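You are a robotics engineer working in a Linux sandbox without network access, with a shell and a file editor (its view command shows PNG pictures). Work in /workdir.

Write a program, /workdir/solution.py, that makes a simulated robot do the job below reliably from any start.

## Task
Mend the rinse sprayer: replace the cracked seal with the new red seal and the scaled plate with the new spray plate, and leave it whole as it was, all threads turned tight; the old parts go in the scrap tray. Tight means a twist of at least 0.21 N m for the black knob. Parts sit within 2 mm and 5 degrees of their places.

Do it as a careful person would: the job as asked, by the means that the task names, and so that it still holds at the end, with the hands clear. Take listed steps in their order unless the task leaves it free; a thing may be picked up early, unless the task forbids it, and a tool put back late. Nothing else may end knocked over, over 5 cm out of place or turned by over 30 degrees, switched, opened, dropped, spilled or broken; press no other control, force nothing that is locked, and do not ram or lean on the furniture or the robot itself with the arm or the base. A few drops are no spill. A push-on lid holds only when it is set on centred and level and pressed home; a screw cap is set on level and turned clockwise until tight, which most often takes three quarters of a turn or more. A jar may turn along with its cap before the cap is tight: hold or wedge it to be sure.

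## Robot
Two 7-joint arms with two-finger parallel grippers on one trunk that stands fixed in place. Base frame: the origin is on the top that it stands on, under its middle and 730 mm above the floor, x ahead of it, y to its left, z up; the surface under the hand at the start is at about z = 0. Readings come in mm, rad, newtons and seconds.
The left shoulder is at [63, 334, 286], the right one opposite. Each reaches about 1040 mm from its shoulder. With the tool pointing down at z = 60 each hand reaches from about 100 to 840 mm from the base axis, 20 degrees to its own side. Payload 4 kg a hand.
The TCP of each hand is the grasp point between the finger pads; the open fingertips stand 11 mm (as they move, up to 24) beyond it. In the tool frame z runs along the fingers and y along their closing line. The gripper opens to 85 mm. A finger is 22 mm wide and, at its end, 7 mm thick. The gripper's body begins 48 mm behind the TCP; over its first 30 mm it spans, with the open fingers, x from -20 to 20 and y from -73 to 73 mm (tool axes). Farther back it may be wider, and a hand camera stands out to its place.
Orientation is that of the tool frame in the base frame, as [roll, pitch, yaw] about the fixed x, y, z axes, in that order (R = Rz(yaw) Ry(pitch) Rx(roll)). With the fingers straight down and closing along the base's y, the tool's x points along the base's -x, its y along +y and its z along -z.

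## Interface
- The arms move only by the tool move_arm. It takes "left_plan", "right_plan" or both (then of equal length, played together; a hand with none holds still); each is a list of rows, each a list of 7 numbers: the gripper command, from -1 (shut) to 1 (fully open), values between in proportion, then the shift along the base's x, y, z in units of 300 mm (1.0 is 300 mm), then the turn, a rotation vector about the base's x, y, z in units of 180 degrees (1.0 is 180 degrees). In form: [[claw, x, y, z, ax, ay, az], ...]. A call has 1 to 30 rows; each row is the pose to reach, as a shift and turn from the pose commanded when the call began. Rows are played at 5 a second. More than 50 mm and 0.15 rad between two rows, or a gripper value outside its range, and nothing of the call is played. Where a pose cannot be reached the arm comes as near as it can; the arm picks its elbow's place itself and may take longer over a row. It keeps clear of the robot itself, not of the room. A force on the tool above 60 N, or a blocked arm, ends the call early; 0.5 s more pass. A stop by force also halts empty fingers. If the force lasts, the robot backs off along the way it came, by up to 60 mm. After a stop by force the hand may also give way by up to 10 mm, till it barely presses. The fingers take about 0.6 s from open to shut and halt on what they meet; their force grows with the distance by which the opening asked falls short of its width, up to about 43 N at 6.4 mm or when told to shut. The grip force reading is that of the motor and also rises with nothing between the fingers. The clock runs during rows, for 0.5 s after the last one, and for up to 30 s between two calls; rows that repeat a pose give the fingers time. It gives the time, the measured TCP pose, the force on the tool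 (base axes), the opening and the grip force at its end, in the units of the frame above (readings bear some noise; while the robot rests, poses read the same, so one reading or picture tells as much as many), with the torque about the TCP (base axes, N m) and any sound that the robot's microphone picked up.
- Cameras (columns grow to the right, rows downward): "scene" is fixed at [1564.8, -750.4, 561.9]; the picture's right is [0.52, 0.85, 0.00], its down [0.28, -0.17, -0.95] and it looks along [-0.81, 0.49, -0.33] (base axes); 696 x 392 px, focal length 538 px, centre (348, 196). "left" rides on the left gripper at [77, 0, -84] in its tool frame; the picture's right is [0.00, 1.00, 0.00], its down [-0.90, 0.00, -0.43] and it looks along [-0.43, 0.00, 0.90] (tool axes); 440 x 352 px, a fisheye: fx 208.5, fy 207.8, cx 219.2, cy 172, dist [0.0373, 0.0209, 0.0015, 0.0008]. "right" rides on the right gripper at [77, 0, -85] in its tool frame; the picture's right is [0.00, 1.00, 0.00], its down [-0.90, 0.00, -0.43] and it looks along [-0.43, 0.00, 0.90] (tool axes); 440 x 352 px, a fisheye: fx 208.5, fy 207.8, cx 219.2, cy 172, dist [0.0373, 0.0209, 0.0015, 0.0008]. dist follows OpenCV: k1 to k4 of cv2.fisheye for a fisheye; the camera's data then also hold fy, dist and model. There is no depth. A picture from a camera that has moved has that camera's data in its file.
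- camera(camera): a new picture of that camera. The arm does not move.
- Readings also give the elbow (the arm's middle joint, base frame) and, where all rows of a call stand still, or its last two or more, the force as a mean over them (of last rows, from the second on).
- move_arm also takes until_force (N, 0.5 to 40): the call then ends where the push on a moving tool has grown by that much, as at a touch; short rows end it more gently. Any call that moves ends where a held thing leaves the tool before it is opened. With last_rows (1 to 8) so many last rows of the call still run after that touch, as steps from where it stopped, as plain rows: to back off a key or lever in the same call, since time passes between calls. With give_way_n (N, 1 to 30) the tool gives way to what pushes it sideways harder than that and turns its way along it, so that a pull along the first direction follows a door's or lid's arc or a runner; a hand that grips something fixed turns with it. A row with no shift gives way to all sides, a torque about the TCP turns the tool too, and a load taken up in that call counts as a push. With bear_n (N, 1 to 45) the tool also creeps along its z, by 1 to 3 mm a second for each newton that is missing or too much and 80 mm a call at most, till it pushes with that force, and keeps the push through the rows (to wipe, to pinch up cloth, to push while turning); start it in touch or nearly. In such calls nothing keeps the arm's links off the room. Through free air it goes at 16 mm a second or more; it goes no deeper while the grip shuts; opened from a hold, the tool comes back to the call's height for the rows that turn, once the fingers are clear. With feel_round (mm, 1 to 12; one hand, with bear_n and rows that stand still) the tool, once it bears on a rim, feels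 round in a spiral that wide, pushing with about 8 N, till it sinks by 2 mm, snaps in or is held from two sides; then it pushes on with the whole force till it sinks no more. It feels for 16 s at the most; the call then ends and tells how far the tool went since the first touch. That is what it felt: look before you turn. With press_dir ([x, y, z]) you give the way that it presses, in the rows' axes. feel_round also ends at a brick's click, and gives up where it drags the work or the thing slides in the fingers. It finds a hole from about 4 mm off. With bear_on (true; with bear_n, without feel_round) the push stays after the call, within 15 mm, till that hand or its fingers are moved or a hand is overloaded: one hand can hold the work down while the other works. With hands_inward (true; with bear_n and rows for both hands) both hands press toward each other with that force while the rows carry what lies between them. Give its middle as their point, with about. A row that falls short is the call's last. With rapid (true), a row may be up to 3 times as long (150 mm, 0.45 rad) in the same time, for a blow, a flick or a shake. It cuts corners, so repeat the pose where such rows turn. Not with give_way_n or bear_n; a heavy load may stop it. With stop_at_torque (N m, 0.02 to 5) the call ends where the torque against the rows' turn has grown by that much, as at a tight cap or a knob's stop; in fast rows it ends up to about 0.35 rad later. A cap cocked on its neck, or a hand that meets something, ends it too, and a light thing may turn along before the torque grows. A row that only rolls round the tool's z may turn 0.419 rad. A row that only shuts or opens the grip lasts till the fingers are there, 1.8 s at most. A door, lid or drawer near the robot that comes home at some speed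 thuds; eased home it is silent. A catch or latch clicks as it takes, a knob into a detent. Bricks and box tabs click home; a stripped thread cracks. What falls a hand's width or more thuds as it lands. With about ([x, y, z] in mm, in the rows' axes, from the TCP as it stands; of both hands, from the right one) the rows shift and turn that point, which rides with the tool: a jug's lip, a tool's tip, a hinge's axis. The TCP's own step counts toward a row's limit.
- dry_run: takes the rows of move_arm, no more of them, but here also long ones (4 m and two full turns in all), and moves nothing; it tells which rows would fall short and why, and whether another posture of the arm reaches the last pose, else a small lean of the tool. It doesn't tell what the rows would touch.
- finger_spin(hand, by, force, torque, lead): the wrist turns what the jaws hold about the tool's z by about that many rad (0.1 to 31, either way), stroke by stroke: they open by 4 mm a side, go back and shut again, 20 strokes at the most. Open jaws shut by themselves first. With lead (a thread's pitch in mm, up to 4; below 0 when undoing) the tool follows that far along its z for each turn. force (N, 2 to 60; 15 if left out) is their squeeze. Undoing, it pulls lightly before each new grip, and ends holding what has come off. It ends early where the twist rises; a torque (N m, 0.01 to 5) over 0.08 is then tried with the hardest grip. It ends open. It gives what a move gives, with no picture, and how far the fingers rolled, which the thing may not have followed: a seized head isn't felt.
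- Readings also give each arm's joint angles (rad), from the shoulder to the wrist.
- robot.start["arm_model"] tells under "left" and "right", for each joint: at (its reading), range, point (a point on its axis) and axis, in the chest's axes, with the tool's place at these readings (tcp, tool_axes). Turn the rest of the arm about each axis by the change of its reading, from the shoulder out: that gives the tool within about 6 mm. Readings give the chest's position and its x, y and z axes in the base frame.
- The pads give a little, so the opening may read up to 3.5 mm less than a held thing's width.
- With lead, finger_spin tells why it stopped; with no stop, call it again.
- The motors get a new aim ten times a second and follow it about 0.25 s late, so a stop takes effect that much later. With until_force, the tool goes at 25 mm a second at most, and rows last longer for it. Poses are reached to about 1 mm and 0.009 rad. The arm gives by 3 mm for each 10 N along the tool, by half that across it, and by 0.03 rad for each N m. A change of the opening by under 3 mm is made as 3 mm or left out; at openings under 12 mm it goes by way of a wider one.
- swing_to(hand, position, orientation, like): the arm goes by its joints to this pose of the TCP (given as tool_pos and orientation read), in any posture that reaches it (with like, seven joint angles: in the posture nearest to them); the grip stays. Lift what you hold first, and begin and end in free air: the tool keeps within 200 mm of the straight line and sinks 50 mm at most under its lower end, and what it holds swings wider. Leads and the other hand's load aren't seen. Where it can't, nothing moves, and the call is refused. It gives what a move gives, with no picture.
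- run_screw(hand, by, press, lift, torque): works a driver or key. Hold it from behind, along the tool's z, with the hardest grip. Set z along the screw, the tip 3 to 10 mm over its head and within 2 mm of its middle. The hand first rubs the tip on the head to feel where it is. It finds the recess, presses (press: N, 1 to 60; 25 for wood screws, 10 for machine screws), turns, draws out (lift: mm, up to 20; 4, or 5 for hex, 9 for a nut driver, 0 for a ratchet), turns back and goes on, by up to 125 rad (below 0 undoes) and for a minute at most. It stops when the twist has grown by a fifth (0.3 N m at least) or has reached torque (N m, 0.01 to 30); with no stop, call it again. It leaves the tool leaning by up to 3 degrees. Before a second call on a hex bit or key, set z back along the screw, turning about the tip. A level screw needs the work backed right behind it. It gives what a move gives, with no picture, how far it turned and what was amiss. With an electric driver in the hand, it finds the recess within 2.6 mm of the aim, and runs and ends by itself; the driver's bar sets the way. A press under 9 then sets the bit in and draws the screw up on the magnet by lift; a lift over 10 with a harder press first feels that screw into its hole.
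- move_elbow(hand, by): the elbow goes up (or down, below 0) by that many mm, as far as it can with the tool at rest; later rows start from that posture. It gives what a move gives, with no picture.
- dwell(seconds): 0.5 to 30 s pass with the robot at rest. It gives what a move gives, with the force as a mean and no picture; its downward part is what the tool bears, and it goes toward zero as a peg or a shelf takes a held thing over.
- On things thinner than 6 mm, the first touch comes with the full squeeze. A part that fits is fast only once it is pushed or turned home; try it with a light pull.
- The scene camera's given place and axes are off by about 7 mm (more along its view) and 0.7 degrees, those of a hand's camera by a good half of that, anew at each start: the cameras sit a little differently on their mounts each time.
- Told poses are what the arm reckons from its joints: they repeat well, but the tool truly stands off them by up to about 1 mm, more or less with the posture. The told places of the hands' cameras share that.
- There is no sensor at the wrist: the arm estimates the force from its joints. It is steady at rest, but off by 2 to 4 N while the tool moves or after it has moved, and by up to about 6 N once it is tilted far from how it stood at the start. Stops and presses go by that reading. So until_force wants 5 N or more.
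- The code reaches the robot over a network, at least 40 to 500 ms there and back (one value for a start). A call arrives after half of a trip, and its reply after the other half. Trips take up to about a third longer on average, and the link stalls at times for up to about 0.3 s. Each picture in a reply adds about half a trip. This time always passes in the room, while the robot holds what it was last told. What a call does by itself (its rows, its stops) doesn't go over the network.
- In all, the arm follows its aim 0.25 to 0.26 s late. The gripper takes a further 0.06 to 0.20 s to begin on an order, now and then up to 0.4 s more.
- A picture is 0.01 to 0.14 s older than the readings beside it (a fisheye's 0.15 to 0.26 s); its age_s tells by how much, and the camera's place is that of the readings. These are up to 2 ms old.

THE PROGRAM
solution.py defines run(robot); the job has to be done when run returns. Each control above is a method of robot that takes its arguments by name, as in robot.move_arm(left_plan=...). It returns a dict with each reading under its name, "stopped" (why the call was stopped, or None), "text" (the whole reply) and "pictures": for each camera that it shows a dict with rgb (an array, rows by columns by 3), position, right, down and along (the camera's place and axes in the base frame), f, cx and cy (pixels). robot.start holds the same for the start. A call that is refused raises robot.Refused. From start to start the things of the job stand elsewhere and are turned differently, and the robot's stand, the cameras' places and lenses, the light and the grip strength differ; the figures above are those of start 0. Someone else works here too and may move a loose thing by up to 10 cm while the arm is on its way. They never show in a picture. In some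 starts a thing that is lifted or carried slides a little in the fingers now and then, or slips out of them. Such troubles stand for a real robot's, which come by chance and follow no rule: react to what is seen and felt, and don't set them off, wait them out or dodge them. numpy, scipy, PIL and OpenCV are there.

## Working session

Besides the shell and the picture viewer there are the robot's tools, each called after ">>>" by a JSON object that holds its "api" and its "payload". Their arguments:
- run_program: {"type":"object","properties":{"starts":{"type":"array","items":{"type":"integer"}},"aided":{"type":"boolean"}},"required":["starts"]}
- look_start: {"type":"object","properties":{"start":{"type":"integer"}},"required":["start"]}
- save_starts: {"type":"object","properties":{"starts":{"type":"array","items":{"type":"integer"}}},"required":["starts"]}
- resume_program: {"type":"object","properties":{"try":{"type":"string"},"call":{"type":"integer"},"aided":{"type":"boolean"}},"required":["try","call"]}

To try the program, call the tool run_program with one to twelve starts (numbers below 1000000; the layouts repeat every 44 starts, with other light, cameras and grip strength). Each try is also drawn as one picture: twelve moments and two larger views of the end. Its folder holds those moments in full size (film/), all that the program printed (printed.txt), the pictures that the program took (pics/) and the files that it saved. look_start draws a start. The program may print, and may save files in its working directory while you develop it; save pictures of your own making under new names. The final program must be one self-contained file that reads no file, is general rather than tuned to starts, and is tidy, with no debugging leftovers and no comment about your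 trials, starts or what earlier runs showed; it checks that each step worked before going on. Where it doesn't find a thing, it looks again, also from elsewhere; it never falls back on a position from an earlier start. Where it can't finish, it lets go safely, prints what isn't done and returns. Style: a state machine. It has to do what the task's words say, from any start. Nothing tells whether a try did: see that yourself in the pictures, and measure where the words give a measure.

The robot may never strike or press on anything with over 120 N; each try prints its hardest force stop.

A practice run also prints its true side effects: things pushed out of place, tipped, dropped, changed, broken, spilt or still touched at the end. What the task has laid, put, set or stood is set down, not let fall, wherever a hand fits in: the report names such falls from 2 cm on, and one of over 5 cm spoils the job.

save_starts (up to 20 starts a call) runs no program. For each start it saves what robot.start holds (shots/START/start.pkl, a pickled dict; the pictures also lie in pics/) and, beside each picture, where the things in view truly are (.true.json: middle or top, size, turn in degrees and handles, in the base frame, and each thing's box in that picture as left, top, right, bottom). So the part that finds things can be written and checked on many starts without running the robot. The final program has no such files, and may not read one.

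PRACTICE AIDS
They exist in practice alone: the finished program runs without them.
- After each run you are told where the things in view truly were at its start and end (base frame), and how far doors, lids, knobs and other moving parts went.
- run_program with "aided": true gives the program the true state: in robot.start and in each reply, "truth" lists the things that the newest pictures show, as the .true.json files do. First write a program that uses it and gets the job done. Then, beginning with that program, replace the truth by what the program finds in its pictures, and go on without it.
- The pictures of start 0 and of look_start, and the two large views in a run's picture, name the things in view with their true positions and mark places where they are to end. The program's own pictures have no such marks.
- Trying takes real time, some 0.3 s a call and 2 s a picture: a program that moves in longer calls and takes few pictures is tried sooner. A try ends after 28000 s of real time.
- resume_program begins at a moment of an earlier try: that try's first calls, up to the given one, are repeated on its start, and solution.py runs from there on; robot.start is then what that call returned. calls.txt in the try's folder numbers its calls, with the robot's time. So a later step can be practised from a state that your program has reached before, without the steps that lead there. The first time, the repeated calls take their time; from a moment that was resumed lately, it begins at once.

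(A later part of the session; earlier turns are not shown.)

```bash
cd /workdir && cat src/p2_view.py
```

```text
# ---------------------------------------------------------------- seeing

class View:
    """A picture, its colour maps and its camera; mount is the correction of the camera's told pose."""

    def __init__(self, picture, mount=np.zeros(6)):
        self.picture = picture
        self.fisheye = picture.get("model") == "fisheye"
        left, _, right = np.linalg.svd([picture["right"], picture["down"], picture["along"]])
        self.told_axes = left @ right
        self.remount(mount)

        self.rgb = cv2.GaussianBlur(picture["rgb"].astype(np.float32), (0, 0), 0.6)
        r, g, b = cv2.split(self.rgb)
        self.tone = np.log(self.rgb + 20)
        self.yellow = (np.minimum(r, g) - b) / (np.maximum(r, g) + 8)
        self.blue = (b - r) / (np.maximum(b, r) + 12)

        self.free = np.ones_like(r)  # of the fingers and the lens's dark rim
        if self.fisheye:
            rows, columns = np.indices(r.shape)
            off_centre = np.abs(columns - picture["cx"])
            self.free[rows > np.interp(off_centre, [90, 200], [192, 250])] = 0
            self.free[np.hypot(off_centre, rows - picture["cy"]) > 232] = 0
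        self.board = np.clip(16 * (self.yellow - 0.31), -1, 1) * self.free  # 1 on it, -1 off it, 0 unseen
        self.gain = np.ones(3)
        lit = self.rgb[self.board > 0.8]
        unclipped = lit[lit[:, 0] < 242]
        if len(unclipped) > 300:
            hue = np.median(unclipped, 0)
            self.gain = BOARD_RGB / hue * hue[1] / np.median(lit[:, 1])

    def remount(self, mount):
        self.place = self.picture["position"] + mount[:3] @ self.told_axes
        self.axes = Rotation.from_rotvec(mount[3:]).as_matrix() @ self.told_axes

    def _bend(self, angle):
        k1, k2, k3, k4 = self.picture["dist"]
        square = angle ** 2
        return angle * (1 + square * (k1 + square * (k2 + square * (k3 + square * k4))))

    def pixels(self, points):
        lens = self.picture
        seen = (points - self.place) @ self.axes.T
        if self.fisheye:
            off_axis = norm(seen[..., :2]) + 1e-9
            scale = self._bend(np.arctan2(off_axis, seen[..., 2])) / off_axis
        else:
            scale = 1 / np.maximum(seen[..., 2], 1e-3)
        focal = [lens["f"], lens.get("fy", lens["f"])]
        return seen[..., :2] * scale[..., None] * focal + [lens["cx"], lens["cy"]]

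    def on_level(self, pixels, z):
        """Where the rays of a hand camera's pixels meet the height z."""
        lens = self.picture
        flat = (pixels - [lens["cx"], lens["cy"]]) / [lens["f"], lens["fy"]]
        bent = norm(flat) + 1e-9
        table = np.linspace(0, 1.4, 300)
        angle = np.interp(bent, self._bend(table), table)
        rays = at_height(flat * (np.sin(angle) / bent)[..., None], np.cos(angle)) @ self.axes
        return self.place[:2] + rays[..., :2] * ((z - self.place[2]) / rays[..., 2])[..., None]

    def sight_line(self, xy, z, other_z):
        """Where the line of sight to a place at the height z passes another height."""
        return xy + (self.place[:2] - xy) * (other_z - z) / (self.place[2] - z)

    def sample(self, image, places, z):
        """Values of an image at a two-dimensional array of places; zero outside the picture."""
        pixels = np.clip(self.pixels(at_height(places, z)), -1e4, 1e4).astype(np.float32)
        return cv2.remap(image, pixels[..., 0], pixels[..., 1], cv2.INTER_LINEAR)

    def colour(self, rgb):
        """Red over green, green over blue and brightness, with the light judged by the board."""
        r, g, b = np.moveaxis(rgb * self.gain, -1, 0)
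        return np.stack([(r - g) / (r + g + 20), (g - b) / (g + b + 20), g / BOARD_RGB[1]], -1)

    def shows(self, part, centre, axes=np.eye(3)):
        """Whether a part's colour is seen where its face would be."""
        face = np.linspace(*part.face, 4)[:, None, None] * unit(np.linspace(-np.pi, np.pi, 36))
        points = centre + at_height(face, part.height) @ axes
        return part.looks(self.colour(np.median(self.sample(self.rgb, points[..., :2], points[..., 2]), (0, 1))))

    def blobs(self, part, z):
        """The places, at the height z, of the patches that have a part's colour and about its size."""
        colour = self.colour(self.rgb)
        for brightest in (np.inf, 0.6, 0.3):
            mask = part.looks(colour) & (colour[..., 2] < brightest) & (self.free > 0)
            mask = cv2.medianBlur(mask.astype(np.uint8), 3)
            for outline in cv2.findContours(mask, cv2.RETR_LIST, cv2.CHAIN_APPROX_NONE)[0]:
                xy, radius = cv2.minEnclosingCircle(self.on_level(outline[:, 0], z).astype(np.float32))
                if cv2.contourArea(outline, True) < -60 and 0.75 * part.radius < radius < 1.3 * part.radius + 6:
                    yield np.array(xy)

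    def edges(self, image, points, normals, reach):
        """Along each normal, the offset of the steepest fall of the image, and that fall."""
        offsets = np.linspace(-reach - 1.5, reach + 1.5, 49)
        profile = self.sample(image, points[:, None, :2] + offsets[:, None] * normals[:, None], points[:, 2:])
        span = max(1, round(1.2 / (offsets[1] - offsets[0])))
        fall = profile[:, :-2 * span] - profile[:, 2 * span:]
        fall = norm(fall) if fall.ndim == 3 else fall
        offsets = offsets[span:-span]
        peak = offsets[fall.argmax(1)]
        crest = np.maximum(fall - 0.6 * fall.max(1, keepdims=True), 0) + 1e-9
        crest *= np.abs(offsets - peak[:, None]) < 2
        return crest @ offsets / crest.sum(1), fall.max(1)


def correlate(values, stencil):
    return cv2.filter2D(values.astype(np.float32), -1, stencil.astype(np.float32), borderType=cv2.BORDER_CONSTANT)


def contrast(values, inner, outer):
    """At each place, how much higher the values are under one stencil than under another."""
    return correlate(values, inner / inner.sum() - outer / outer.sum())


def best_box(places, values, size, allowed):
    """The rectangle of a given size in which values of 1 stand out most from values of -1, and how clearly."""
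    stencil = grid((0, 0), np.hypot(*size) / 2 + 25, places[0, 1, 0] - places[0, 0, 0])
    best, best_score = None, 0
    for yaw in np.radians(np.arange(0, 180, 3)):
        gap = Box(np.zeros(2), yaw, size).outside(stencil)
        score = contrast(values, (gap < 0) & (gap > -30), (gap > 0) & (gap < 25)) / 2 * allowed
        if score.max() > best_score:
            best, best_score = Box(places.reshape(-1, 2)[score.argmax()], yaw, size), score.max()
    return best, best_score


def edge_field(tone, blur, thinning):
    """The edges of an image, as complex numbers of twice their direction and of a size up to 1."""
    down, right = np.gradient(cv2.GaussianBlur(tone, (0, 0), blur), axis=(0, 1))
    slope = right + 1j * down
    strongest = cv2.dilate((np.abs(slope) ** 2).sum(-1), np.ones((thinning, thinning)))
    return (slope ** 2).sum(-1) / (strongest + 0.04 ** 2)


def circles(view, places, z, radius, seen=True):
    """At each place, the share of a circle round it that edges in the picture follow, at the places seen."""
    direction = edge_field(view.sample(view.tone, places, z), 0.7, 1) * seen
    stencil = grid((0, 0), radius + 4, places[0, 1, 0] - places[0, 0, 0])
    weights = np.exp(-((norm(stencil) - radius) / 2) ** 2)
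    wanted = weights / weights.sum() * np.exp(2j * bearing(stencil))
    return correlate(direction.real, wanted.real) + correlate(direction.imag, wanted.imag)


@dataclass
class Outline:
    """A shape fitted to edges: its pose, the share of edges that agree, and their pixels."""
    centre: np.ndarray
    yaw: float
    growth: float
    support: float
    pixels: np.ndarray
    heights: np.ndarray


def fit_outline(view, image, shape, centre, yaw, reach):
    """Moves a shape onto the edges of an image. shape(centre, yaw) gives its points and their normals."""
    pose = np.array([*centre, yaw, 0.0])
    for span in (reach, max(reach / 2, 2.5), 2.5, 2):
        points, normals = shape(pose[:2], pose[2])
        points[:, :2] += pose[3] * normals
        offsets, falls = view.edges(image, points, normals, span)
        lever = points[:, :2] - pose[:2]
        turn = lever[:, 0] * normals[:, 1] - lever[:, 1] * normals[:, 0]
        slopes = np.column_stack([normals, turn, np.ones(len(points))])
        usable = falls > 0.06
        step = np.zeros(4)
        for scale in np.geomspace(span, 0.5, 8):
            weights = usable / (1 + ((offsets - slopes @ step) / scale) ** 2) ** 2
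            normal_matrix = slopes.T @ (slopes * weights[:, None]) + np.diag([0.05, 0.05, 1, 0.5])
            step = np.linalg.solve(normal_matrix, slopes.T @ (weights * offsets) - [0, 0, 0, 0.5 * pose[3]])
        pose += step
    pixel = norm(view.place - points.mean(0)) / view.picture["f"]
    agree = usable & (np.abs(offsets - slopes @ step) < max(0.5, 0.7 * pixel))
    found = points + at_height(offsets[:, None] * normals, 0)
    return Outline(pose[:2], pose[2], pose[3], agree.mean(), view.pixels(found[agree]), points[agree, 2])


def fit_part(view, part, centre, reach=4):
    """The silhouette of a part that lies level; centre is the middle of its underside."""
    def shape(middle, _):
        normals = unit(np.linspace(0, 2 * np.pi, 90, endpoint=False))
        rim = middle + part.radius * normals
        wall_hidden = np.sum((view.place[:2] - rim) * normals, 1) < 0
        return at_height(rim, centre[2] + part.height * wall_hidden), normals
    return fit_outline(view, view.blue if part is RING else view.tone, shape, centre[:2], 0, reach)


def fit_box(view, image, box, z, corner, reach):
    """The sides of a level rectangle, without its corners."""
    def shape(centre, yaw):
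        moved, points, normals = Box(centre, yaw, box.size), [], []
        for across in (0, 1):
            for side in (-1, 1):
                line = np.full((24, 2), side * box.size[across] / 2)
                line[:, 1 - across] = np.linspace(-1, 1, 24) * (box.size[1 - across] / 2 - corner)
                points.append(moved.world(line))
                normals.append(np.tile(side * moved.axes[across], (24, 1)))
        return at_height(np.vstack(points), z), np.vstack(normals)
    return fit_outline(view, image, shape, box.centre, box.yaw, reach)


def spoke_yaw(view, centre):
    """The direction of the guard ring's spokes, up to quarter turns: four narrow streaks with little red."""
    angles = np.radians(np.arange(360))
    places = centre[:2] + np.arange(13, 21)[:, None, None] * unit(angles)
    streaks = black_tophat(view.sample(view.rgb[..., 0], places, centre[2] + 3.2), (1, 31), mode="wrap")
    folded, angles = streaks.mean(0).reshape(4, 90).mean(0), angles[:90]
    peak = angles[((np.abs(wrap(angles[:, None] - angles, QUARTER)) < 0.12) @ folded).argmax()]
    offsets = wrap(angles - peak, QUARTER)
    weights = np.maximum(folded - (folded.max() + folded.min()) / 2, 0) * (np.abs(offsets) < 0.3)
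    return peak + weights @ offsets / (weights.sum() + 1e-9)


def match_outline(view, field, part, middles, axes, corners):
    """For an array of a part's poses, how well the edges of a picture follow its outlines."""
    axis = axes[:, None, 2]
    outwards = unit(np.linspace(0, 2 * np.pi, corners, endpoint=False)) @ axes[:, :2]
    match = 0
    for radius, bottom, top in part.drums:
        rim = middles[:, None] + radius * outwards
        sight = view.place - rim
        ends = np.where((sight * outwards).sum(-1) * (sight * axis).sum(-1) > 0, bottom, top) - part.middle
        outline = view.pixels(rim + ends[..., None] * axis) @ [1, 1j]
        sides = np.roll(outline, 1, 1) - outline
        edges = map_coordinates(field, [(outline + sides / 2).imag, (outline + sides / 2).real], order=1)
        match -= (np.abs(sides) * ((edges * np.exp(-2j * np.angle(sides))).real + 0.25)).sum(1)
    return match * norm(view.place - middles.mean(0)) / (4 * np.pi * part.radius * view.picture["f"])


def fit_lie(views, part, near, level):
    """The middle and the Lie of a part that lies anyhow near a place; level(xy) is the height of what bears it.

    Guesses of x, y, lowest height, tilt and its direction are shaken less and less, and the best are kept.
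    """
    random = np.random.default_rng(0)
    tilts = np.linspace(0, np.pi, 9) if part.neck else np.linspace(0, QUARTER, 6)
    guesses = np.array([[*near, tilt, towards] for tilt, towards in product(tilts, np.radians(range(0, 360, 30)))])
    rounds = [([12, 12, 7, 0, 0], 300, 1.6, 16)]
    rounds += [(shake * np.array([3, 3, 3, 0.2, 0.4]), 40, *((1.6, 16) if shake > 0.4 else (0.6, 32)))
               for shake in np.geomspace(1, 0.08, 14)]
    for shake, count, blur, corners in rounds:
        tries = guesses[:, None] + shake * random.normal(size=(len(guesses), count, 5))
        tries[:, 0] = guesses
        x = tries.reshape(-1, 5)
        middles = at_height(x[:, :2], x[:, 2] + part.depth(x[:, 3]))
        axes = Rotation.from_euler("yz", x[:, 3:]).inv().as_matrix()
        scores = np.mean([match_outline(view, edge_field(view.tone, blur, 3) * view.free, part, middles, axes, corners)
                          for view in views], 0)
        afloat = np.minimum(np.abs(x[:, 2] - level(x[:, :2])), np.abs(x[:, 2] - BOARD_TOP))
        scores -= 0.01 * np.minimum(afloat, 8) + 0.02 * np.abs(np.sin(2 * x[:, 3]))
        winners = scores.reshape(-1, count).argmax(1) + count * np.arange(len(guesses))
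        winners = winners[np.argsort(-scores[winners])][:len(winners) if blur > 1 else len(winners) * 3 // 4]
        guesses = x[winners]
    middle, axes, score = middles[winners[0]], axes[winners[0]], scores[winners[0]]
    coloured = any(view.shows(part, middle - part.height * axes[2], axes) for view in views)
    if score < (0 if part.neck else 0.08) or not coloured:
        return None, None
    axis = axes[2] if part.neck else axes[2] * np.sign(axes[2, 2])
    if abs(axis[2]) > (0.94 if part.neck else 0.99):
        return middle, UPRIGHT if axis[2] > 0 else UPSIDE_DOWN
    return middle, Lie(np.arccos(axis[2]), bearing(axis))


def find_mount(views, foot):
    """The mount that makes views of the whole sprayer agree, and how well they then do, in pixels."""
    guess = np.array([0, 0, 0, 0, 0, 0, *foot.centre, foot.yaw, 0, 0], float)
    for reach in (14, 4):
        seen = []
        for view in views:
            view.remount(guess[:6])
            seen.append((view, fit_part(view, RING, at_height(guess[6:8], RING.seat), reach),
                         fit_box(view, -view.yellow, Box(guess[6:8], guess[8], FOOT_SIZE), FOOT_TOP, 6, reach)))

        def errors(x):
            parts = [x[:3] / 8, x[3:6] / 0.016]
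            for view, ring, base in seen:
                view.remount(x[:6])
                per_mm = view.picture["f"] / (view.place[2] - np.array([RING.seat + RING.height, FOOT_TOP]))
                off_ring = norm(view.on_level(ring.pixels, ring.heights) - x[6:8]) - RING.radius
                off_base = Box(x[6:8], x[8], FOOT_SIZE).outside(view.on_level(base.pixels, base.heights))
                parts += [off_ring * per_mm[0] - x[9], off_base * per_mm[1] - x[10]]
            return np.concatenate(parts)

        fit = least_squares(errors, guess, loss="soft_l1", f_scale=0.4,
                            x_scale=[1, 1, 1, 0.01, 0.01, 0.01, 1, 1, 0.01, 1, 1])
        guess = fit.x
    support = min(min(ring.support, base.support) for _, ring, base in seen)
    return guess[:6], float(np.std(fit.fun)) if support > 0.3 else np.inf
```

```bash
cd /workdir && cat src/p3_bench.py
```

```text
class Bench:
    """What is known of the work place."""

    def __init__(self):
        self.board = self.tray = self.foot = None
        self.leaflet_side = 0
        self.lying = {}      # loose part: the middle of its underside
        self.ruled_out = []  # places where a patch of colour turned out not to be the part looked for

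    def seat(self, part):
        return at_height(self.foot.centre, part.seat)

    def others(self, part):
        return [(other, centre) for other, centre in self.lying.items() if other is not part]

    def level(self, part, xy, margin=0):
        """The height of what bears a part at places, or stands within a margin of them."""
        supports = [(self.board.outside(xy), BOARD_TOP), (self.tray.outside(xy), TRAY_FLOOR),
                    (self.foot.outside(xy), FOOT_TOP)]
        supports += [(norm(xy - centre[:2]) - other.radius, centre[2] + other.height)
                     for other, centre in self.others(part)]
        return np.max([top * (beside < margin) for beside, top in supports], 0)

    def in_tray(self, part):
        return part in self.lying and self.tray.outside(self.lying[part][:2]) < 4 - part.radius

    def past_edge(self, xy):
        """How far a place lies beyond the board on the leaflet's side."""
        return self.leaflet_side * self.board.local(xy)[..., 1] - BOARD_SIZE[1] / 2

    def room(self, points, floor, without):
        """Distance of points from all that stands higher than a floor, but for one part."""
        xy, z = points[..., :2], points[..., 2]
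        solids = [(norm(xy - self.foot.centre) - 6, STUD_TOP + 5),
                  (norm(xy - self.foot.centre) - 29, RING.seat),
                  (Box(self.foot.centre, self.foot.yaw, (110, 20)).outside(xy), 105),
                  (self.foot.outside(xy), FOOT_TOP),
                  (np.abs(self.tray.outside(xy) + 2) - 2, TRAY_RIM),
                  (0.9 * (18 + z / 2 - self.past_edge(xy)), 265)]
        solids += [(norm(xy - centre[:2]) - part.radius, centre[2] + part.height)
                   for part, centre in self.others(without)]
        return np.min([np.maximum(beside, z - top) for beside, top in solids if top > floor + 1], 0)

    def patches(self, part):
        """Free places on the board for a part, and their costs: least near the sprayer and out of the hand's way."""
        places = self.board.world(grid((0, 0), 420, 24).reshape(-1, 2))
        room = self.room(at_height(places, BOARD_TOP), BOARD_TOP, part) - part.radius
        margin = -self.board.outside(places) - part.radius
        ways = np.array([self.tray.centre] + [centre[:2] for _, centre in self.others(part)]) - self.foot.centre
        off_ways = np.abs(wrap(bearing(places - self.foot.centre)[:, None] - bearing(ways))).min(1)
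        costs = (0.04 * norm(places - self.foot.centre) + 0.25 * np.maximum(65 - room, 0)
                 + 0.2 * np.maximum(60 - margin, 0) + 12 * np.maximum(0.55 - off_ways, 0))
        free = (room > 20) & (margin > 20) & (self.tray.outside(places) > 0)
        return places[free], costs[free]

    def find_board(self, views):
        places = grid((500, 0), 720, 8)
        seen = np.array([view.sample(view.board, places, BOARD_TOP) for view in views])
        board, score = best_box(places, np.where(seen.max(0) > 0, 1, seen.min(0)), BOARD_SIZE, 1)
        self.board = board if score > 0.35 else None
        return self.board is not None

    def fit_board(self, view):
        """Refines the board from an overview. The leaflet stands on its bright side; the other is the table's edge."""
        edge = fit_box(view, view.board, self.board, BOARD_TOP, 15, 35)
        if edge.support > 0.3:
            self.board = Box(edge.centre, edge.yaw, BOARD_SIZE)
        strip = np.stack(np.meshgrid(np.arange(-400, 401, 10), BOARD_SIZE[1] / 2 + np.arange(40, 101, 10)), -1)
        light = {}
        for side in (-1, 1):
            places = self.board.world(side * strip)
            free = view.sample(view.free, places, 0)
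            light[side] = (view.sample(view.rgb[..., 2], places, 0) * free).sum() / (free.sum() + 1)
        self.leaflet_side = max(light, key=light.get)

    def find_sprayer(self, view):
        """Finds the whole sprayer by its guard ring."""
        places, z = grid(self.board.centre, 480, 3), RING.seat + RING.height
        radii = norm(grid((0, 0), 45, 3))
        blue = np.clip(view.sample(view.blue * view.free, places, z), 0, 0.4)
        score = contrast(blue, np.abs(radii - 26) < 3, np.abs(radii - 38) < 5) * (self.board.outside(places) < -30)
        return score.max() > 0.1 and self.find_foot(view, places.reshape(-1, 2)[score.argmax()], 25)

    def find_box(self, view, size, z, corner, near, radius, other):
        """A rectangle of the given size that hides the board within a radius of a place, and is not the other."""
        places = grid(near, radius + 130, 5)
        covered = -view.sample(view.board, places, z) * (self.board.outside(places) < 0)
        allowed = (norm(places - near) < radius) & (self.board.outside(places) < -30)
        if other:
            allowed &= other.outside(places) > 40
        box, score = best_box(places, covered, size, allowed)
        if score < 0.5:
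            return None
        edge = fit_box(view, -view.yellow, box, z, corner, 9)
        return Box(edge.centre, edge.yaw, size) if edge.support > 0.45 and abs(edge.growth) < 3.5 else None

    def find_foot(self, view, near, radius):
        foot = self.find_box(view, FOOT_SIZE, FOOT_TOP, 6, near, radius, self.tray)
        self.foot = foot or self.foot
        return foot is not None

    def find_tray(self, view, near, radius):
        tray = self.find_box(view, TRAY_SIZE, TRAY_RIM, 16, near, radius, self.foot)
        self.tray = tray or self.tray
        return tray is not None

    def may_lie(self, view, part, xy, z):
        """Whether a circle seen at a place can be this part, and not the sprayer, the leaflet or another part."""
        sight = view.sight_line(xy, z, np.arange(FOOT_TOP, STUD_TOP + 5, 12.0)[:, None])
        return (norm(sight - self.foot.centre).min() > 28
                and np.all(np.abs(self.board.local(xy)) < np.array(BOARD_SIZE) / 2 + (120, 25))
                and all(norm(xy - centre[:2]) > 6 for _, centre in self.others(part))
                and all(norm(xy - place) > 25 for place in self.ruled_out))

    def find_part(self, view, part, near, radius):
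        """Finds a part that lies flat, or nearly so, within a radius of a place."""
        places, z = grid(near, radius + 40, 2), BOARD_TOP + part.height
        seen = cv2.erode(view.sample(view.free, places, z), np.ones((5, 5))) > 0.99
        score = circles(view, places, z, part.radius, seen) * (norm(places - near) < radius)
        while score.max() > 0.6:
            xy = places.reshape(-1, 2)[score.argmax()]
            score[norm(places - xy) < 15] = 0
            level = self.level(part, xy)
            centre = at_height(view.sight_line(xy, z, level + part.height), level)
            if self.may_lie(view, part, xy, z) and view.shows(part, centre):
                self.lying[part] = at_height(fit_part(view, part, centre).centre, level)
                return True
        return False

    def find_fallen(self, view, part):
        """Finds a part by its colour, however it lies, on the bench or, the ring, hooked on the stud."""
        low, high = BOARD_TOP + 15, RING.seat + 15
        found = [at_height(xy, low - 12) for xy in view.blobs(part, low) if self.may_lie(view, part, xy, low)
                 and all(norm(xy - centre[:2]) > other.radius for other, centre in self.others(part))]
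        if part is RING:
            found += [at_height(xy, high - 20) for xy in view.blobs(part, high) if norm(xy - self.foot.centre) < 40]
        if found:
            self.lying[part] = min(found, key=lambda centre: norm(centre - view.place))
        return bool(found)
```

```bash
cd /workdir && cat src/p4_arm.py
```

```text
# ---------------------------------------------------------------- moving

SAFE = 205                          # height of the TCP at which a held part clears the sprayer
CAMERA = np.array([77.0, 0, -84])   # in the tool frame
WRIST = 309.5                       # behind the TCP
MOST_TURN = 2.2                     # of the heading, from the arm's own direction
STEEP = 0.7                         # a lean or tilt beyond this is only for righting a part
LEANS = (0, 0.17, 0.3, 0.42, 0.55, 0.68, -0.17, -0.35, -0.5, -0.62)


@dataclass
class Pose:
    """A pose of the TCP, or an array of them. The camera side faces the heading, and the fingers lean towards it."""
    place: np.ndarray
    heading: float
    lean: float = 0.0

    @property
    def axes(self):
        ahead = at_height(unit(self.heading), 0)
        cos, sin = np.cos(self.lean)[..., None], np.sin(self.lean)[..., None]
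        x, z = cos * ahead + sin * UP, sin * ahead - cos * UP
        return np.stack([x, np.cross(z, x), z], -2)

    @property
    def rotation(self):
        return Rotation.from_matrix(self.axes.T)

    @property
    def wrist(self):
        return self.place - WRIST * self.axes[..., 2, :]

    def raised(self, by):
        return replace(self, place=self.place + by * UP)

    def towards(self, other, share):
        return Pose(*(mine + share * (theirs - mine) for mine, theirs in
                      ((self.place, other.place), (self.heading, other.heading), (self.lean, other.lean))))


def fingertips(opening):
    """How far the fingertips stand beyond the TCP."""
    return np.interp(opening, [0, 28, 50, 58, 85], [24, 23.5, 21, 19.3, 10.8])


@dataclass
class Hold:
    """A part in the fingers. They take it at the lean taken_at, and it is level at the lean level_at."""
    part: Part
    grip: Grip
    taken_at: float = 0.0
    level_at: float = 0.0
    shift: float = 0.0  # of the fingers from its middle, along the heading
    sure: bool = True   # it lay level and right way up

    @property
    def true(self):
        return self.sure and self.taken_at == self.shift == 0

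    @property
    def offset(self):
        """The part's middle in the tool frame."""
        cos, sin = np.cos(self.taken_at), np.sin(self.taken_at)
        ahead, up = 11 * sin + self.shift, self.grip.tips + 11 * abs(sin) - self.part.middle
        return np.array([-ahead * cos - up * sin, self.grip.aside,
                         up * cos - ahead * sin + fingertips(self.grip.width[0])])

    def pose(self, centre, heading, lean=0.0, tilt=0.0):
        """The pose that has the part rest on centre with a tilt."""
        pose = Pose(centre + self.part.depth(tilt) * UP, heading, lean + np.zeros_like(heading))
        return Pose(pose.place - self.offset @ pose.axes, heading, pose.lean)


def hand_spheres(grip, opening):
    """Middles (tool frame) and radii of spheres that cover the hand at an opening; the fingertips' come first."""
    half, tip = opening / 2, fingertips(grip.width[0])
    pairs = [(7, half + 3.5, tip - 4, 4), (-7, half + 3.5, tip - 4, 4), (7, half + 4, tip - 16, 4.5),
             (-7, half + 4, tip - 16, 4.5), (0, half + 7, -15, 13), (0, min(half + 25, 56), -38, 16), (0, 53, -65, 23)]
    spheres = [(x, side * y, z, radius) for x, y, z, radius in pairs for side in (-1, 1)]
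    spheres += [(0, 0, -65, 23), (40, 0, -95, 25), (*CAMERA, 28), (0, 0, -120, 44)]
    spheres += [(0, 0, z, 48) for z in (-165, -210, -260, -WRIST)]
    return np.array(spheres)[:, :3], np.array(spheres)[:, 3]


class Arm:
    """One arm with its gripper and camera."""

    def __init__(self, robot, side):
        self.robot, self.side = robot, side
        self.sign = 1 if side == "left" else -1
        self.shoulder = np.array([60.0, 330 * self.sign, 286])
        self.mount = np.zeros(6)
        self.opening = 85
        self.hold = None
        self.parked = False
        self.note(robot.start)

    def read(self, name):
        return self.reply[f"{self.side}_{name}"]

    def azimuth(self, xy):
        return bearing(xy[..., :2] - self.shoulder[:2])

    def distance(self, xy):
        return norm(xy[..., :2] - self.shoulder[:2])

    def note(self, reply, goal=None):
        """Takes in a reply and tells whether the goal was reached. Rows count from aim, the commanded pose."""
        self.reply = reply
        place, rotation = np.array(self.read("tool_pos"), float), Rotation.from_euler("xyz", self.read("orientation"))
        x, y, _ = rotation.as_matrix().T
        about = self.azimuth(place) - self.sign * self.read("joint angles")[6]
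        self.pose = Pose(place, about + wrap(np.arctan2(y[0], -y[1]) - about), np.arcsin(x[2]))
        played = goal is not None and not reply["stopped"] and not any("out of reach" in key for key in reply)
        self.aim, self.aim_rotation = (goal, goal.rotation) if played else (self.pose, rotation)
        return played and norm(goal.place - place) < 4

    def play(self, poses, **options):
        """Plays poses as rows; tells whether the last was reached."""
        rows = [[self.opening / 42.5 - 1, *(pose.place - self.aim.place) / 300,
                 *(pose.rotation * self.aim_rotation.inv()).as_rotvec() / np.pi] for pose in poses]
        reply = self.robot.move_arm(**{f"{self.side}_plan": np.array(rows).tolist()}, **options)
        return self.note(reply, None if "bear_n" in options else poses[-1])

    def trim(self):
        """In free air the tool stands where it is commanded to, so the aim is drawn towards the reading."""
        turn = Rotation.from_euler("xyz", self.read("orientation")) * self.aim_rotation.inv()
        self.aim_rotation = Rotation.from_rotvec(0.6 * turn.as_rotvec()) * self.aim_rotation
        self.aim = replace(self.aim, place=self.aim.towards(self.pose, 0.6).place)

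    def holds(self):
        """Whether the fingers still have their part. A grip that feels faint is read twice."""
        if self.read("gripper_force") < 1:
            self.play([self.aim])
        narrowest, widest = self.hold.grip.width
        return self.read("gripper_force") > 0.8 and narrowest <= self.read("grip_width") <= widest

    def check_hold(self):
        if self.hold and not self.holds():
            raise Trouble(f"the {self.hold.part.name} is not in the fingers")

    def move(self, goal):
        """Goes along a straight line through free air, easing in and out."""
        self.parked = False
        for _ in range(6):
            start, pace = self.aim, 20 if self.hold else 30
            turn = np.hypot(goal.heading - start.heading, goal.lean - start.lean)
            rows = max(norm(goal.place - start.place) / pace, turn / 0.09, 2)
            share = 1 / np.ceil(rows / 28)
            steps = np.linspace(0, 1, int(np.ceil(rows * share)) + 1)[1:]
            poses = [start.towards(goal, share * step ** 2 * (3 - 2 * step)) for step in steps]
            reached = self.play(poses + poses[-1:])
            self.trim()
            if reached and share == 1:
                return
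            if not reached:
                self.check_hold()
                if self.reply["stopped"] and "left the tool" not in self.reply["stopped"]:
                    raise Trouble(f"the {self.side} arm was stopped: {self.reply['stopped']}")
        raise Trouble(f"the {self.side} arm falls short of its goal")

    def feel(self, goal, force, pace):
        """Creeps towards a goal by pace mm a row; tells whether it met that much force on the way."""
        for _ in range(8):
            start = self.aim
            rows = max(int(np.ceil(norm(goal.place - start.place) / pace)), 1)
            poses = [start.towards(goal, row / rows) for row in range(1, min(rows, 30) + 1)]
            reached = self.play(poses, until_force=force)
            if reached and rows <= 30:
                return False
            if "left the tool" in (self.reply["stopped"] or ""):
                self.check_hold()
            elif not reached:
                break
        if norm(self.aim.place - self.pose.place) > 2:
            self.play([replace(self.aim, place=self.pose.place)])
        return True

    def spin(self, by, **options):
        """Turns the knob stroke by stroke; returns how far down its thread that takes it."""
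        reply = self.robot.finger_spin(hand=self.side, by=by, force=40, lead=float(np.sign(by) * PITCH), **options)
        self.note(reply)
        self.opening = KNOB.grip.squeeze if self.read("grip_width") < KNOB.grip.width[1] else KNOB.grip.release
        return reply["fingers rolled"] * PITCH / (2 * np.pi)

    def set_fingers(self, opening):
        self.opening = opening
        self.play([self.aim] * 2)

    def close_on(self, hold):
        self.set_fingers(hold.grip.squeeze)
        if not hold.grip.width[0] <= self.read("grip_width") <= hold.grip.width[1]:
            self.set_fingers(hold.grip.release)
            raise Trouble(f"the fingers did not close on the {hold.part.name}")
        self.hold = hold

    def let_go(self):
        release, self.hold = self.hold.grip.release, None
        self.set_fingers(release)

    def look(self):
        return View(self.robot.camera(camera=self.side)["pictures"][self.side], self.mount)

    def within_reach(self, pose):
        """The pose, shifted along the arm's direction as far as the arm needs."""
        span = pose.wrist - self.shoulder
        length = np.clip(norm(span[:2]), 200, np.sqrt(700 ** 2 - span[2] ** 2))
        return replace(pose, place=pose.place + at_height(span[:2] * (length / norm(span[:2]) - 1), 0))

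    @property
    def safe(self):
        """The height at which the hand and what it holds clear the sprayer."""
        return SAFE + 25 * bool(self.hold and not self.hold.true)

    def rise(self, z=0):
        z = max(z, self.safe)
        if self.aim.place[2] < SAFE - 70:
            self.move(self.aim.raised(35))
        if self.aim.place[2] < z - 12:
            self.move(self.within_reach(self.aim.raised(z - self.aim.place[2])))

    def go_over(self, pose):
        """Goes to a pose, or to the safe height above it, over everything on the bench."""
        self.rise()
        if np.abs(self.read("joint angles")[:3]).max() > 1.5:
            self.unfold()
        above = pose.raised(max(0, self.safe - pose.place[2]))
        lean = max(abs(pose.lean), abs(self.aim.lean))
        if lean > STEEP or lean * abs(pose.heading - self.aim.heading) > 0.25:
            for upright in (replace(self.aim, lean=0.0), replace(above, lean=0.0)):
                self.move(self.within_reach(upright))
        self.move(self.within_reach(above))

    def look_down(self, xy, z=SAFE, turn=0.0, behind=0):
        """Takes a picture from straight above a place, or as near to that as the arm comes."""
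        pose = Pose(at_height(xy, z), self.azimuth(xy) + turn, np.clip((self.distance(xy) - 740) / 250, 0, 0.4))
        self.go_over(replace(pose, place=pose.place - at_height(((CAMERA + (behind, 0, 0)) @ pose.axes)[:2], 0)))
        return self.look()

    def park_pose(self):
        place = np.array([300.0, 430 * self.sign, 400])
        return Pose(place, self.azimuth(place))

    def park(self):
        if not self.parked:
            self.rise(340)
            self.move(self.park_pose())
            self.parked = True

    def unfold(self):
        """Parks the arm with its elbow up, whatever its posture was."""
        self.rise(400)
        pose = self.park_pose()
        try:
            self.note(self.robot.swing_to(hand=self.side, position=pose.place.tolist(),
                                          orientation=pose.rotation.as_euler("xyz").tolist(),
                                          like=[0, 0.3, 0, 1.4, 0, 1.4, 0]))
            self.parked = True
        except self.robot.Refused:
            self.park()


def strain(bench, arm, part, poses, spheres, floor):
    """What it costs an array of poses in room, reach, lean and turn; infinite where they can't be had."""
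    middles, radii = spheres
    points = poses.place[..., None, :] + middles @ poses.axes
    room = (bench.room(points, floor, part) - radii).min(-1)
    room = np.minimum(room, 2 * (points[..., 2] - radii - floor)[..., 8:].min(-1))
    span, turn = norm(poses.wrist - arm.shoulder), np.abs(poses.heading - arm.azimuth(poses.place))
    cost = (8 * np.maximum(6 - room, 0) + 0.6 * np.maximum(20 - room, 0)
            + 0.8 * np.maximum(span - 685, 0) + 0.8 * np.maximum(310 - span, 0)
            + 12 * (poses.lean != 0) + 25 * np.abs(poses.lean) + 2 * turn)
    if np.max(poses.lean) > STEEP:  # a low wrist stays over the board, and far enough out to keep the elbow up
        cost += 0.5 * np.maximum(bench.board.outside(poses.wrist[..., :2]), 0) + 0.3 * np.maximum(540 - span, 0)
    return np.where((room < 0.5) | (span > 710) | (span < 270) | (turn > MOST_TURN + 0.1), np.inf, cost)


def cheapest(options, part):
    cost, *option = min(options, key=lambda option: option[0])
    if cost == np.inf:
        raise Trouble(f"the hand has no room or reach for the {part.name}")
    return option


def plan_taking(bench, arm, part, centre, grip, lie=UPRIGHT, spokes=None):
    """The best hold on a lying part, and the pose to take it. A tilted part is best taken by its level diameter."""
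    headings = arm.azimuth(centre) + np.linspace(-MOST_TURN, MOST_TURN, 29)
    tilts, skews = np.full_like(headings, lie.tilt), 0
    if lie.towards is not None:
        headings = np.concatenate([headings, headings + wrap(lie.towards - headings, np.pi)])
        tilts, skews = lie.tilt * np.cos(headings - lie.towards), np.abs(np.sin(headings - lie.towards))
    elif spokes is not None:
        headings += wrap(spokes + QUARTER / 2 - headings, QUARTER)
    floor = max(centre[2], bench.level(part, centre[:2], 12))
    options = []
    for lean, shift in product(LEANS, (0,) if grip.aside or not grip.opening else (0, -7, 7)):
        hold = Hold(part, grip, lean, shift=shift)
        poses = hold.pose(centre, headings, lean)
        hard_to_right = np.maximum(np.abs(lean + tilts - 0.25) - 0.8, 0)
        costs = strain(bench, arm, part, poses, hand_spheres(grip, grip.opening), floor)
        costs += 120 * hard_to_right + 400 * skews * np.sin(lie.tilt) + 4 * abs(shift)
        way = costs.argmin()
        options.append((costs[way], replace(hold, level_at=lean + tilts[way]), hold.pose(centre, headings[way], lean)))
    return cheapest(options, part)


def plan_resting(bench, arm, centres, costs):
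    """The pose that rests the held part, as level as may be, on the best of some places, and that place."""
    hold = arm.hold
    headings = arm.azimuth(centres)[:, None] + np.linspace(-MOST_TURN, MOST_TURN, 29)
    options = []
    for lean in LEANS + tuple(np.clip(hold.level_at, -0.62, [0.85, 1.03, 1.2, 1.4])):
        tilt = hold.level_at - lean
        poses = hold.pose(centres[:, None], headings, lean, tilt)
        total = strain(bench, arm, hold.part, poses, hand_spheres(hold.grip, hold.grip.release), centres[0, 2])
        total += costs[:, None] + (200 if abs(hold.level_at) > STEEP else 60) * abs(tilt) + 200 * (abs(tilt) > 1.2)
        place, way = np.unravel_index(total.argmin(), total.shape)
        options.append((total[place, way], hold.pose(centres[place], headings[place, way], lean, tilt), centres[place]))
    return cheapest(options, hold.part)
```

```bash
cd /workdir && cat src/p5_job.py | head -330
```

```text
# ---------------------------------------------------------------- the job

State = Enum("State", "SURVEY CALIBRATE UNSCREW LIFT_OFF SEARCH EXAMINE DRAG FETCH SET_ASIDE SCRAP FIT TIGHTEN INSPECT")

STEPS = [(State.SURVEY, None), (State.CALIBRATE, None),
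         (State.SET_ASIDE, KNOB), (State.SET_ASIDE, RING), (State.SCRAP, OLD_PLATE), (State.SCRAP, OLD_SEAL),
         (State.FIT, NEW_SEAL), (State.FIT, NEW_PLATE), (State.FIT, RING), (State.FIT, KNOB),
         (State.TIGHTEN, KNOB), (State.INSPECT, None)]
MOST_STATES = 80


def describe(state, part):
    return state.name.lower().replace("_", " ") + (f": {part.name}" if part else "")


class Job:
    """The state machine. Each state is a method of the same name, which raises Trouble if its check fails."""

    def __init__(self, robot):
        self.robot = robot
        self.arms = [Arm(robot, "left"), Arm(robot, "right")]
        self.workers = self.arms    # those whose cameras can be trusted
        self.arm = self.arms[0]     # the one at work
        self.bench = Bench()
        self.steps = list(STEPS)
        self.on_stud = {OLD_SEAL, OLD_PLATE, RING, KNOB}
        self.knob_gap = 0.0         # of the knob on the stud, from its seat
        self.lost = {}              # part: the place where it was last known to be
        self.unsure = set()         # parts that fell, or may not be level and right way up for another reason
        self.lie = None             # of the unsure part that has just been examined
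        self.misses = 0             # tries in a row that did not get the fingers on it

    def run(self):
        for _ in range(MOST_STATES):
            step, part = self.steps[0]
            state = self.next_state(step, part)
            print(describe(state, part))
            try:
                getattr(self, state.name.lower())(part)
                if state is step:
                    self.steps.pop(0)
            except (Trouble, self.robot.Refused) as trouble:
                print(f"  {trouble}")
                self.recover()
                if self.misses > 1:
                    self.unsure.add(part)
            if not self.steps:
                break
        self.leave()

    def next_state(self, step, part):
        """The step itself, or the state that has to come before it."""
        if step not in (State.SET_ASIDE, State.SCRAP, State.FIT):
            return step
        if self.arm.hold:
            fit_to_go = self.arm.hold.true if step is State.FIT else abs(self.arm.hold.level_at) < STEEP
            return step if fit_to_go else State.SET_ASIDE
        if part in self.on_stud:
            return State.UNSCREW if part is KNOB else State.LIFT_OFF
        if part in self.lost:
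            return State.SEARCH
        if part in self.unsure and not self.lie:
            return State.EXAMINE
        if part in self.unsure:
            return State.DRAG if self.misses % 2 and self.bench.lying[part][2] < 60 else State.FETCH
        return step if step is State.SCRAP and self.bench.in_tray(part) else State.FETCH

    def recover(self):
        """Notes a part that is gone, and brings the hand up."""
        arm = self.arm
        try:
            if arm.hold and not arm.holds():
                self.lose(arm.hold.part, arm.pose.place)
                arm.let_go()
            arm.rise()
            if abs(arm.aim.lean) > STEEP:
                arm.unfold()
        except (Trouble, self.robot.Refused) as trouble:
            print(f"  {trouble}")

    def leave(self):
        """Sets down what is still held, takes the hands away and tells what is left undone."""
        for _ in range(3):
            try:
                if self.arm.hold:
                    self.set_aside(self.arm.hold.part)
                self.arm.park()
                break
            except (Trouble, self.robot.Refused) as trouble:
                print(f"  {trouble}")
                self.recover()
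        print("Not done: " + "; ".join(describe(*step) for step in self.steps) if self.steps
              else "The sprayer is mended.")

    # ---- what the states share

    def lose(self, part, place):
        self.on_stud.discard(part)
        self.bench.lying.pop(part, None)
        self.lost[part], self.misses = place[:2], 0
        self.unsure.add(part)

    def nearest(self, *places):
        """The arm that serves some places best; one that has to reach past the leaflet counts as farther."""
        return min(self.workers, key=lambda arm: max(arm.distance(place) for place in places)
                   + 90 * (self.bench.past_edge(arm.shoulder[:2]) > 0))

    def take_arm(self, *places):
        """Gives the work to the nearest arm, unless the one at work holds something."""
        arm = self.arm if self.arm.hold else self.nearest(*places)
        if arm is not self.arm:
            self.arm.park()
            self.arm = arm
        return arm

    def look_across(self, place, way, z, behind=0):
        """Takes a picture from above a place, with a direction running across its width."""
        return self.arm.look_down(place, z, wrap(way + QUARTER - self.arm.azimuth(place), np.pi), behind)

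    def look_at(self, name, locate, find):
        """Looks straight down on a thing, from elsewhere if it isn't seen, and again if it has been moved."""
        for z, turn in ((SAFE, 0), (SAFE, 0), (300, 0.8), (SAFE, 0), (300, -0.8), (SAFE, 0)):
            place = locate()
            view = self.arm.look_down(place, z, turn)
            if find(view, place) and norm(locate() - place) < 15 and z == SAFE:
                return view
        raise Trouble(f"the {name} is not seen")

    def look_at_sprayer(self):
        bench = self.bench
        return self.look_at("sprayer", lambda: bench.foot.centre, lambda view, near: bench.find_foot(view, near, 130))

    def look_at_tray(self):
        bench = self.bench
        return self.look_at("tray", lambda: bench.tray.centre, lambda view, near: bench.find_tray(view, near, 130))

    def look_at_part(self, part):
        bench = self.bench
        try:
            return self.look_at(part.name, lambda: bench.lying[part][:2],
                                lambda view, near: bench.find_part(view, part, near, 130))
        except Trouble:
            self.lose(part, bench.lying[part])
            raise

    def look_at_stud(self, part):
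        """Sees that a part is the uppermost on the stud."""
        view = self.look_at_sprayer()
        if not view.shows(part, self.bench.seat(part)):
            self.lose(part, self.bench.foot.centre)
            raise Trouble(f"the {part.name} is not on the stud")
        return view

    def look_in_tray(self, part):
        """Sees that a part lies in the tray."""
        bench = self.bench
        self.take_arm(bench.tray.centre)
        if not bench.find_part(self.look_at_tray(), part, bench.tray.centre, 110):
            self.look_at_part(part)
        if not bench.in_tray(part):
            raise Trouble(f"the {part.name} is not in the tray")

    def spokes(self, view, centre):
        """How far the guard ring, near centre, is turned from standing square with the sprayer's foot."""
        centre = at_height(fit_part(view, RING, centre).centre, centre[2])
        return wrap(spoke_yaw(view, centre) - self.bench.foot.yaw, QUARTER)

    def pose_at_seat(self, part, spokes=0.0):
        """The pose that has a part on its seat; the ring is held between two spokes."""
        foot = self.bench.foot
        heading = self.arm.azimuth(foot.centre)
        if part is RING:
            heading += wrap(foot.yaw + spokes + QUARTER / 2 - heading, QUARTER)
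        return Hold(part, part.grip).pose(self.bench.seat(part), heading).raised(self.knob_gap * (part is KNOB))

    def reach_round(self, part, pose):
        """Lowers the open fingers round a part on the stud; between ring and stud they have little room."""
        arm, bench = self.arm, self.bench
        arm.opening = part.grip.release if part is RING else part.grip.opening
        pose = replace(pose, place=pose.place - 0.6 * (part is RING) * pose.axes[1])
        arm.go_over(pose)
        if arm.feel(pose, force=8, pace=3):
            raise Trouble(f"the fingers met something above the {part.name}")
        view = arm.look()
        foot = fit_box(view, -view.yellow, bench.foot, FOOT_TOP, 6, 9)
        if foot.support < 0.25 or norm(foot.centre - bench.foot.centre) > 4:
            raise Trouble("the sprayer has been moved")

    def lift(self, part):
        """Draws the held part off the stud."""
        arm = self.arm
        if arm.feel(arm.aim.raised(SAFE - arm.aim.place[2]), force=14, pace=2.5):
            arm.let_go()
            raise Trouble(f"the {part.name} is caught on the stud")
        arm.check_hold()
        self.on_stud.discard(part)

    def turn_knob(self, way, **options):
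        """Turns the knob by a few strokes, from the height that has the fingers on its head and off the ring."""
        arm = self.arm
        if arm.opening != KNOB.grip.squeeze:
            arm.move(arm.aim.raised(self.pose_at_seat(KNOB).place[2] - arm.aim.place[2]))
        travel = arm.spin(9 * way, **options)
        self.knob_gap = float(np.clip(self.knob_gap - travel, 0, THREAD))
        return travel

    def touch(self, part, centre):
        """Sets the shut fingertips on a lying part, over centre; returns the height at which they meet it."""
        arm = self.arm
        _, pose = plan_taking(self.bench, arm, part, centre, Grip(part.height, 0, 0, 0, (0, 0)))
        arm.opening = 0
        arm.go_over(pose)
        arm.move(pose.raised(30))
        arm.feel(pose.raised(-part.height - 4), force=6, pace=1.2)
        return part.height + arm.pose.place[2] - pose.place[2]

    def set_down(self, centres, costs):
        """Rests the held part on the best of some places."""
        arm, part = self.arm, self.arm.hold.part
        pose, centre = plan_resting(self.bench, arm, centres, costs)
        arm.go_over(pose)
        arm.move(pose.raised(35))
        arm.check_hold()
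        if arm.feel(pose.raised(16), force=6, pace=3):
            raise Trouble(f"something is in the way of the {part.name}")
        arm.feel(pose.raised(-8), force=6, pace=1.2)
        arm.let_go()
        self.bench.lying[part] = centre
        if abs(pose.lean) > STEEP:
            arm.set_fingers(85)
            arm.unfold()

    # ---- the states

    def survey(self, _):
        """Finds the board, and on it the sprayer, the tray and the new parts."""
        bench, robot = self.bench, self.robot
        views = [View(picture) for picture in robot.start["pictures"].values()]
        for arm in self.arms:
            arm.unfold()
        if not bench.find_board(views):
            views.append(View(robot.camera(camera="scene")["pictures"]["scene"]))
            for arm in self.arms:
                views.append(arm.look_down(np.array([520, 100 * arm.sign]), 400))
                arm.park()
            if not bench.find_board(views):
                raise Trouble("the board is not seen")
        bench.foot, bench.tray, bench.lying = None, None, {}
        for along in (0, -250, 250):
            place = bench.board.world((along, 0))
            self.take_arm(place)
            view = self.look_across(place, bench.board.yaw, 350, behind=-50)
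            if along == 0:
                bench.fit_board(view)
            if (bench.foot or bench.find_sprayer(view)) and (bench.tray or bench.find_tray(view, place, 700)):
                if all([part in bench.lying or bench.find_part(view, part, bench.board.centre, 480)
                        for part in (NEW_SEAL, NEW_PLATE)]):
                    return
        raise Trouble("the sprayer, the tray or a new part is not seen")

    def calibrate(self, _):
        """Learns how the camera of each arm that is needed sits on its hand."""
        bench = self.bench
        self.workers = self.arms
        ends = [bench.foot.centre, bench.tray.centre, *bench.lying.values()]
        needed = {self.nearest(bench.foot.centre, end) for end in ends}
        for arm in sorted(needed, key=lambda arm: (arm is not self.arm, arm.side)):
            self.workers = [arm]
            self.take_arm(bench.foot.centre)
            self.look_at_sprayer()
            views = [arm.look_down(bench.foot.centre, z, turn, behind) for z, turn, behind in
                     ((195, 1.6, 0), (195, 0.6, -77), (310, 0, -60), (270, -0.6, 0), (195, -1.6, 0))]
            mount, misfit = find_mount(views, bench.foot)
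            if misfit > 0.9:
                raise Trouble(f"the {arm.side} camera's pictures of the sprayer don't agree")
            arm.mount = mount
        self.workers = [arm for arm in self.arms if arm in needed]

    def unscrew(self, knob):
        """Turns the knob until it is free, and lifts it off."""
        arm = self.take_arm(self.bench.foot.centre)
        self.look_at_stud(knob)
        self.reach_round(knob, self.pose_at_seat(knob))
        for _ in range(8):
            self.turn_knob(-1)
            if arm.opening == knob.grip.squeeze:
                self.knob_gap, arm.hold = THREAD, Hold(knob, knob.grip)
                self.lift(knob)
                return
        raise Trouble("the knob does not come off")

    def lift_off(self, part):
        """Takes the uppermost part off the stud."""
        bench = self.bench
        self.take_arm(bench.foot.centre, *[bench.tray.centre] * (self.steps[0][0] is State.SCRAP))
        view = self.look_at_stud(part)
        self.reach_round(part, self.pose_at_seat(part, self.spokes(view, bench.seat(part)) if part is RING else 0))
        self.arm.close_on(Hold(part, part.grip))
        self.lift(part)

    def search(self, part):
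        """Looks for a lost part on the stud, round its last place and all along the board."""
        bench = self.bench
        self.take_arm(bench.foot.centre)
        if self.look_at_sprayer().shows(part, bench.seat(part)):
            self.on_stud.add(part)
            self.unsure.discard(part)
            del self.lost[part]
            return
        places = [self.lost[part]] + [bench.board.world((along, across)) for along, across in
                                      ((-100, 90), (-330, 0), (-100, -90), (100, -90), (330, 0), (100, 90))]
        for place in places:
            view = self.take_arm(place).look_down(place, 250)
            if bench.find_part(view, part, place, 300) or bench.find_fallen(view, part):
                del self.lost[part]
                return
        bench.ruled_out.clear()
        raise Trouble(f"the {part.name} is not found")

    def examine(self, part):
        """Learns how an unsure part lies: its tilt from four pictures and, where it lies free, its side by touch."""
        bench = self.bench
        near = bench.lying[part]
        arm = self.take_arm(near)
        front = bench.board.yaw - bench.leaflet_side * QUARTER
        views = [self.look_across(near[:2] + far * unit(front + turn), front + turn, SAFE)
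                 for far, turn in ((160, QUARTER), (140, 0), (160, -QUARTER), (0, -QUARTER))]
        if bench.tray.outside(near[:2]) < 100:
```

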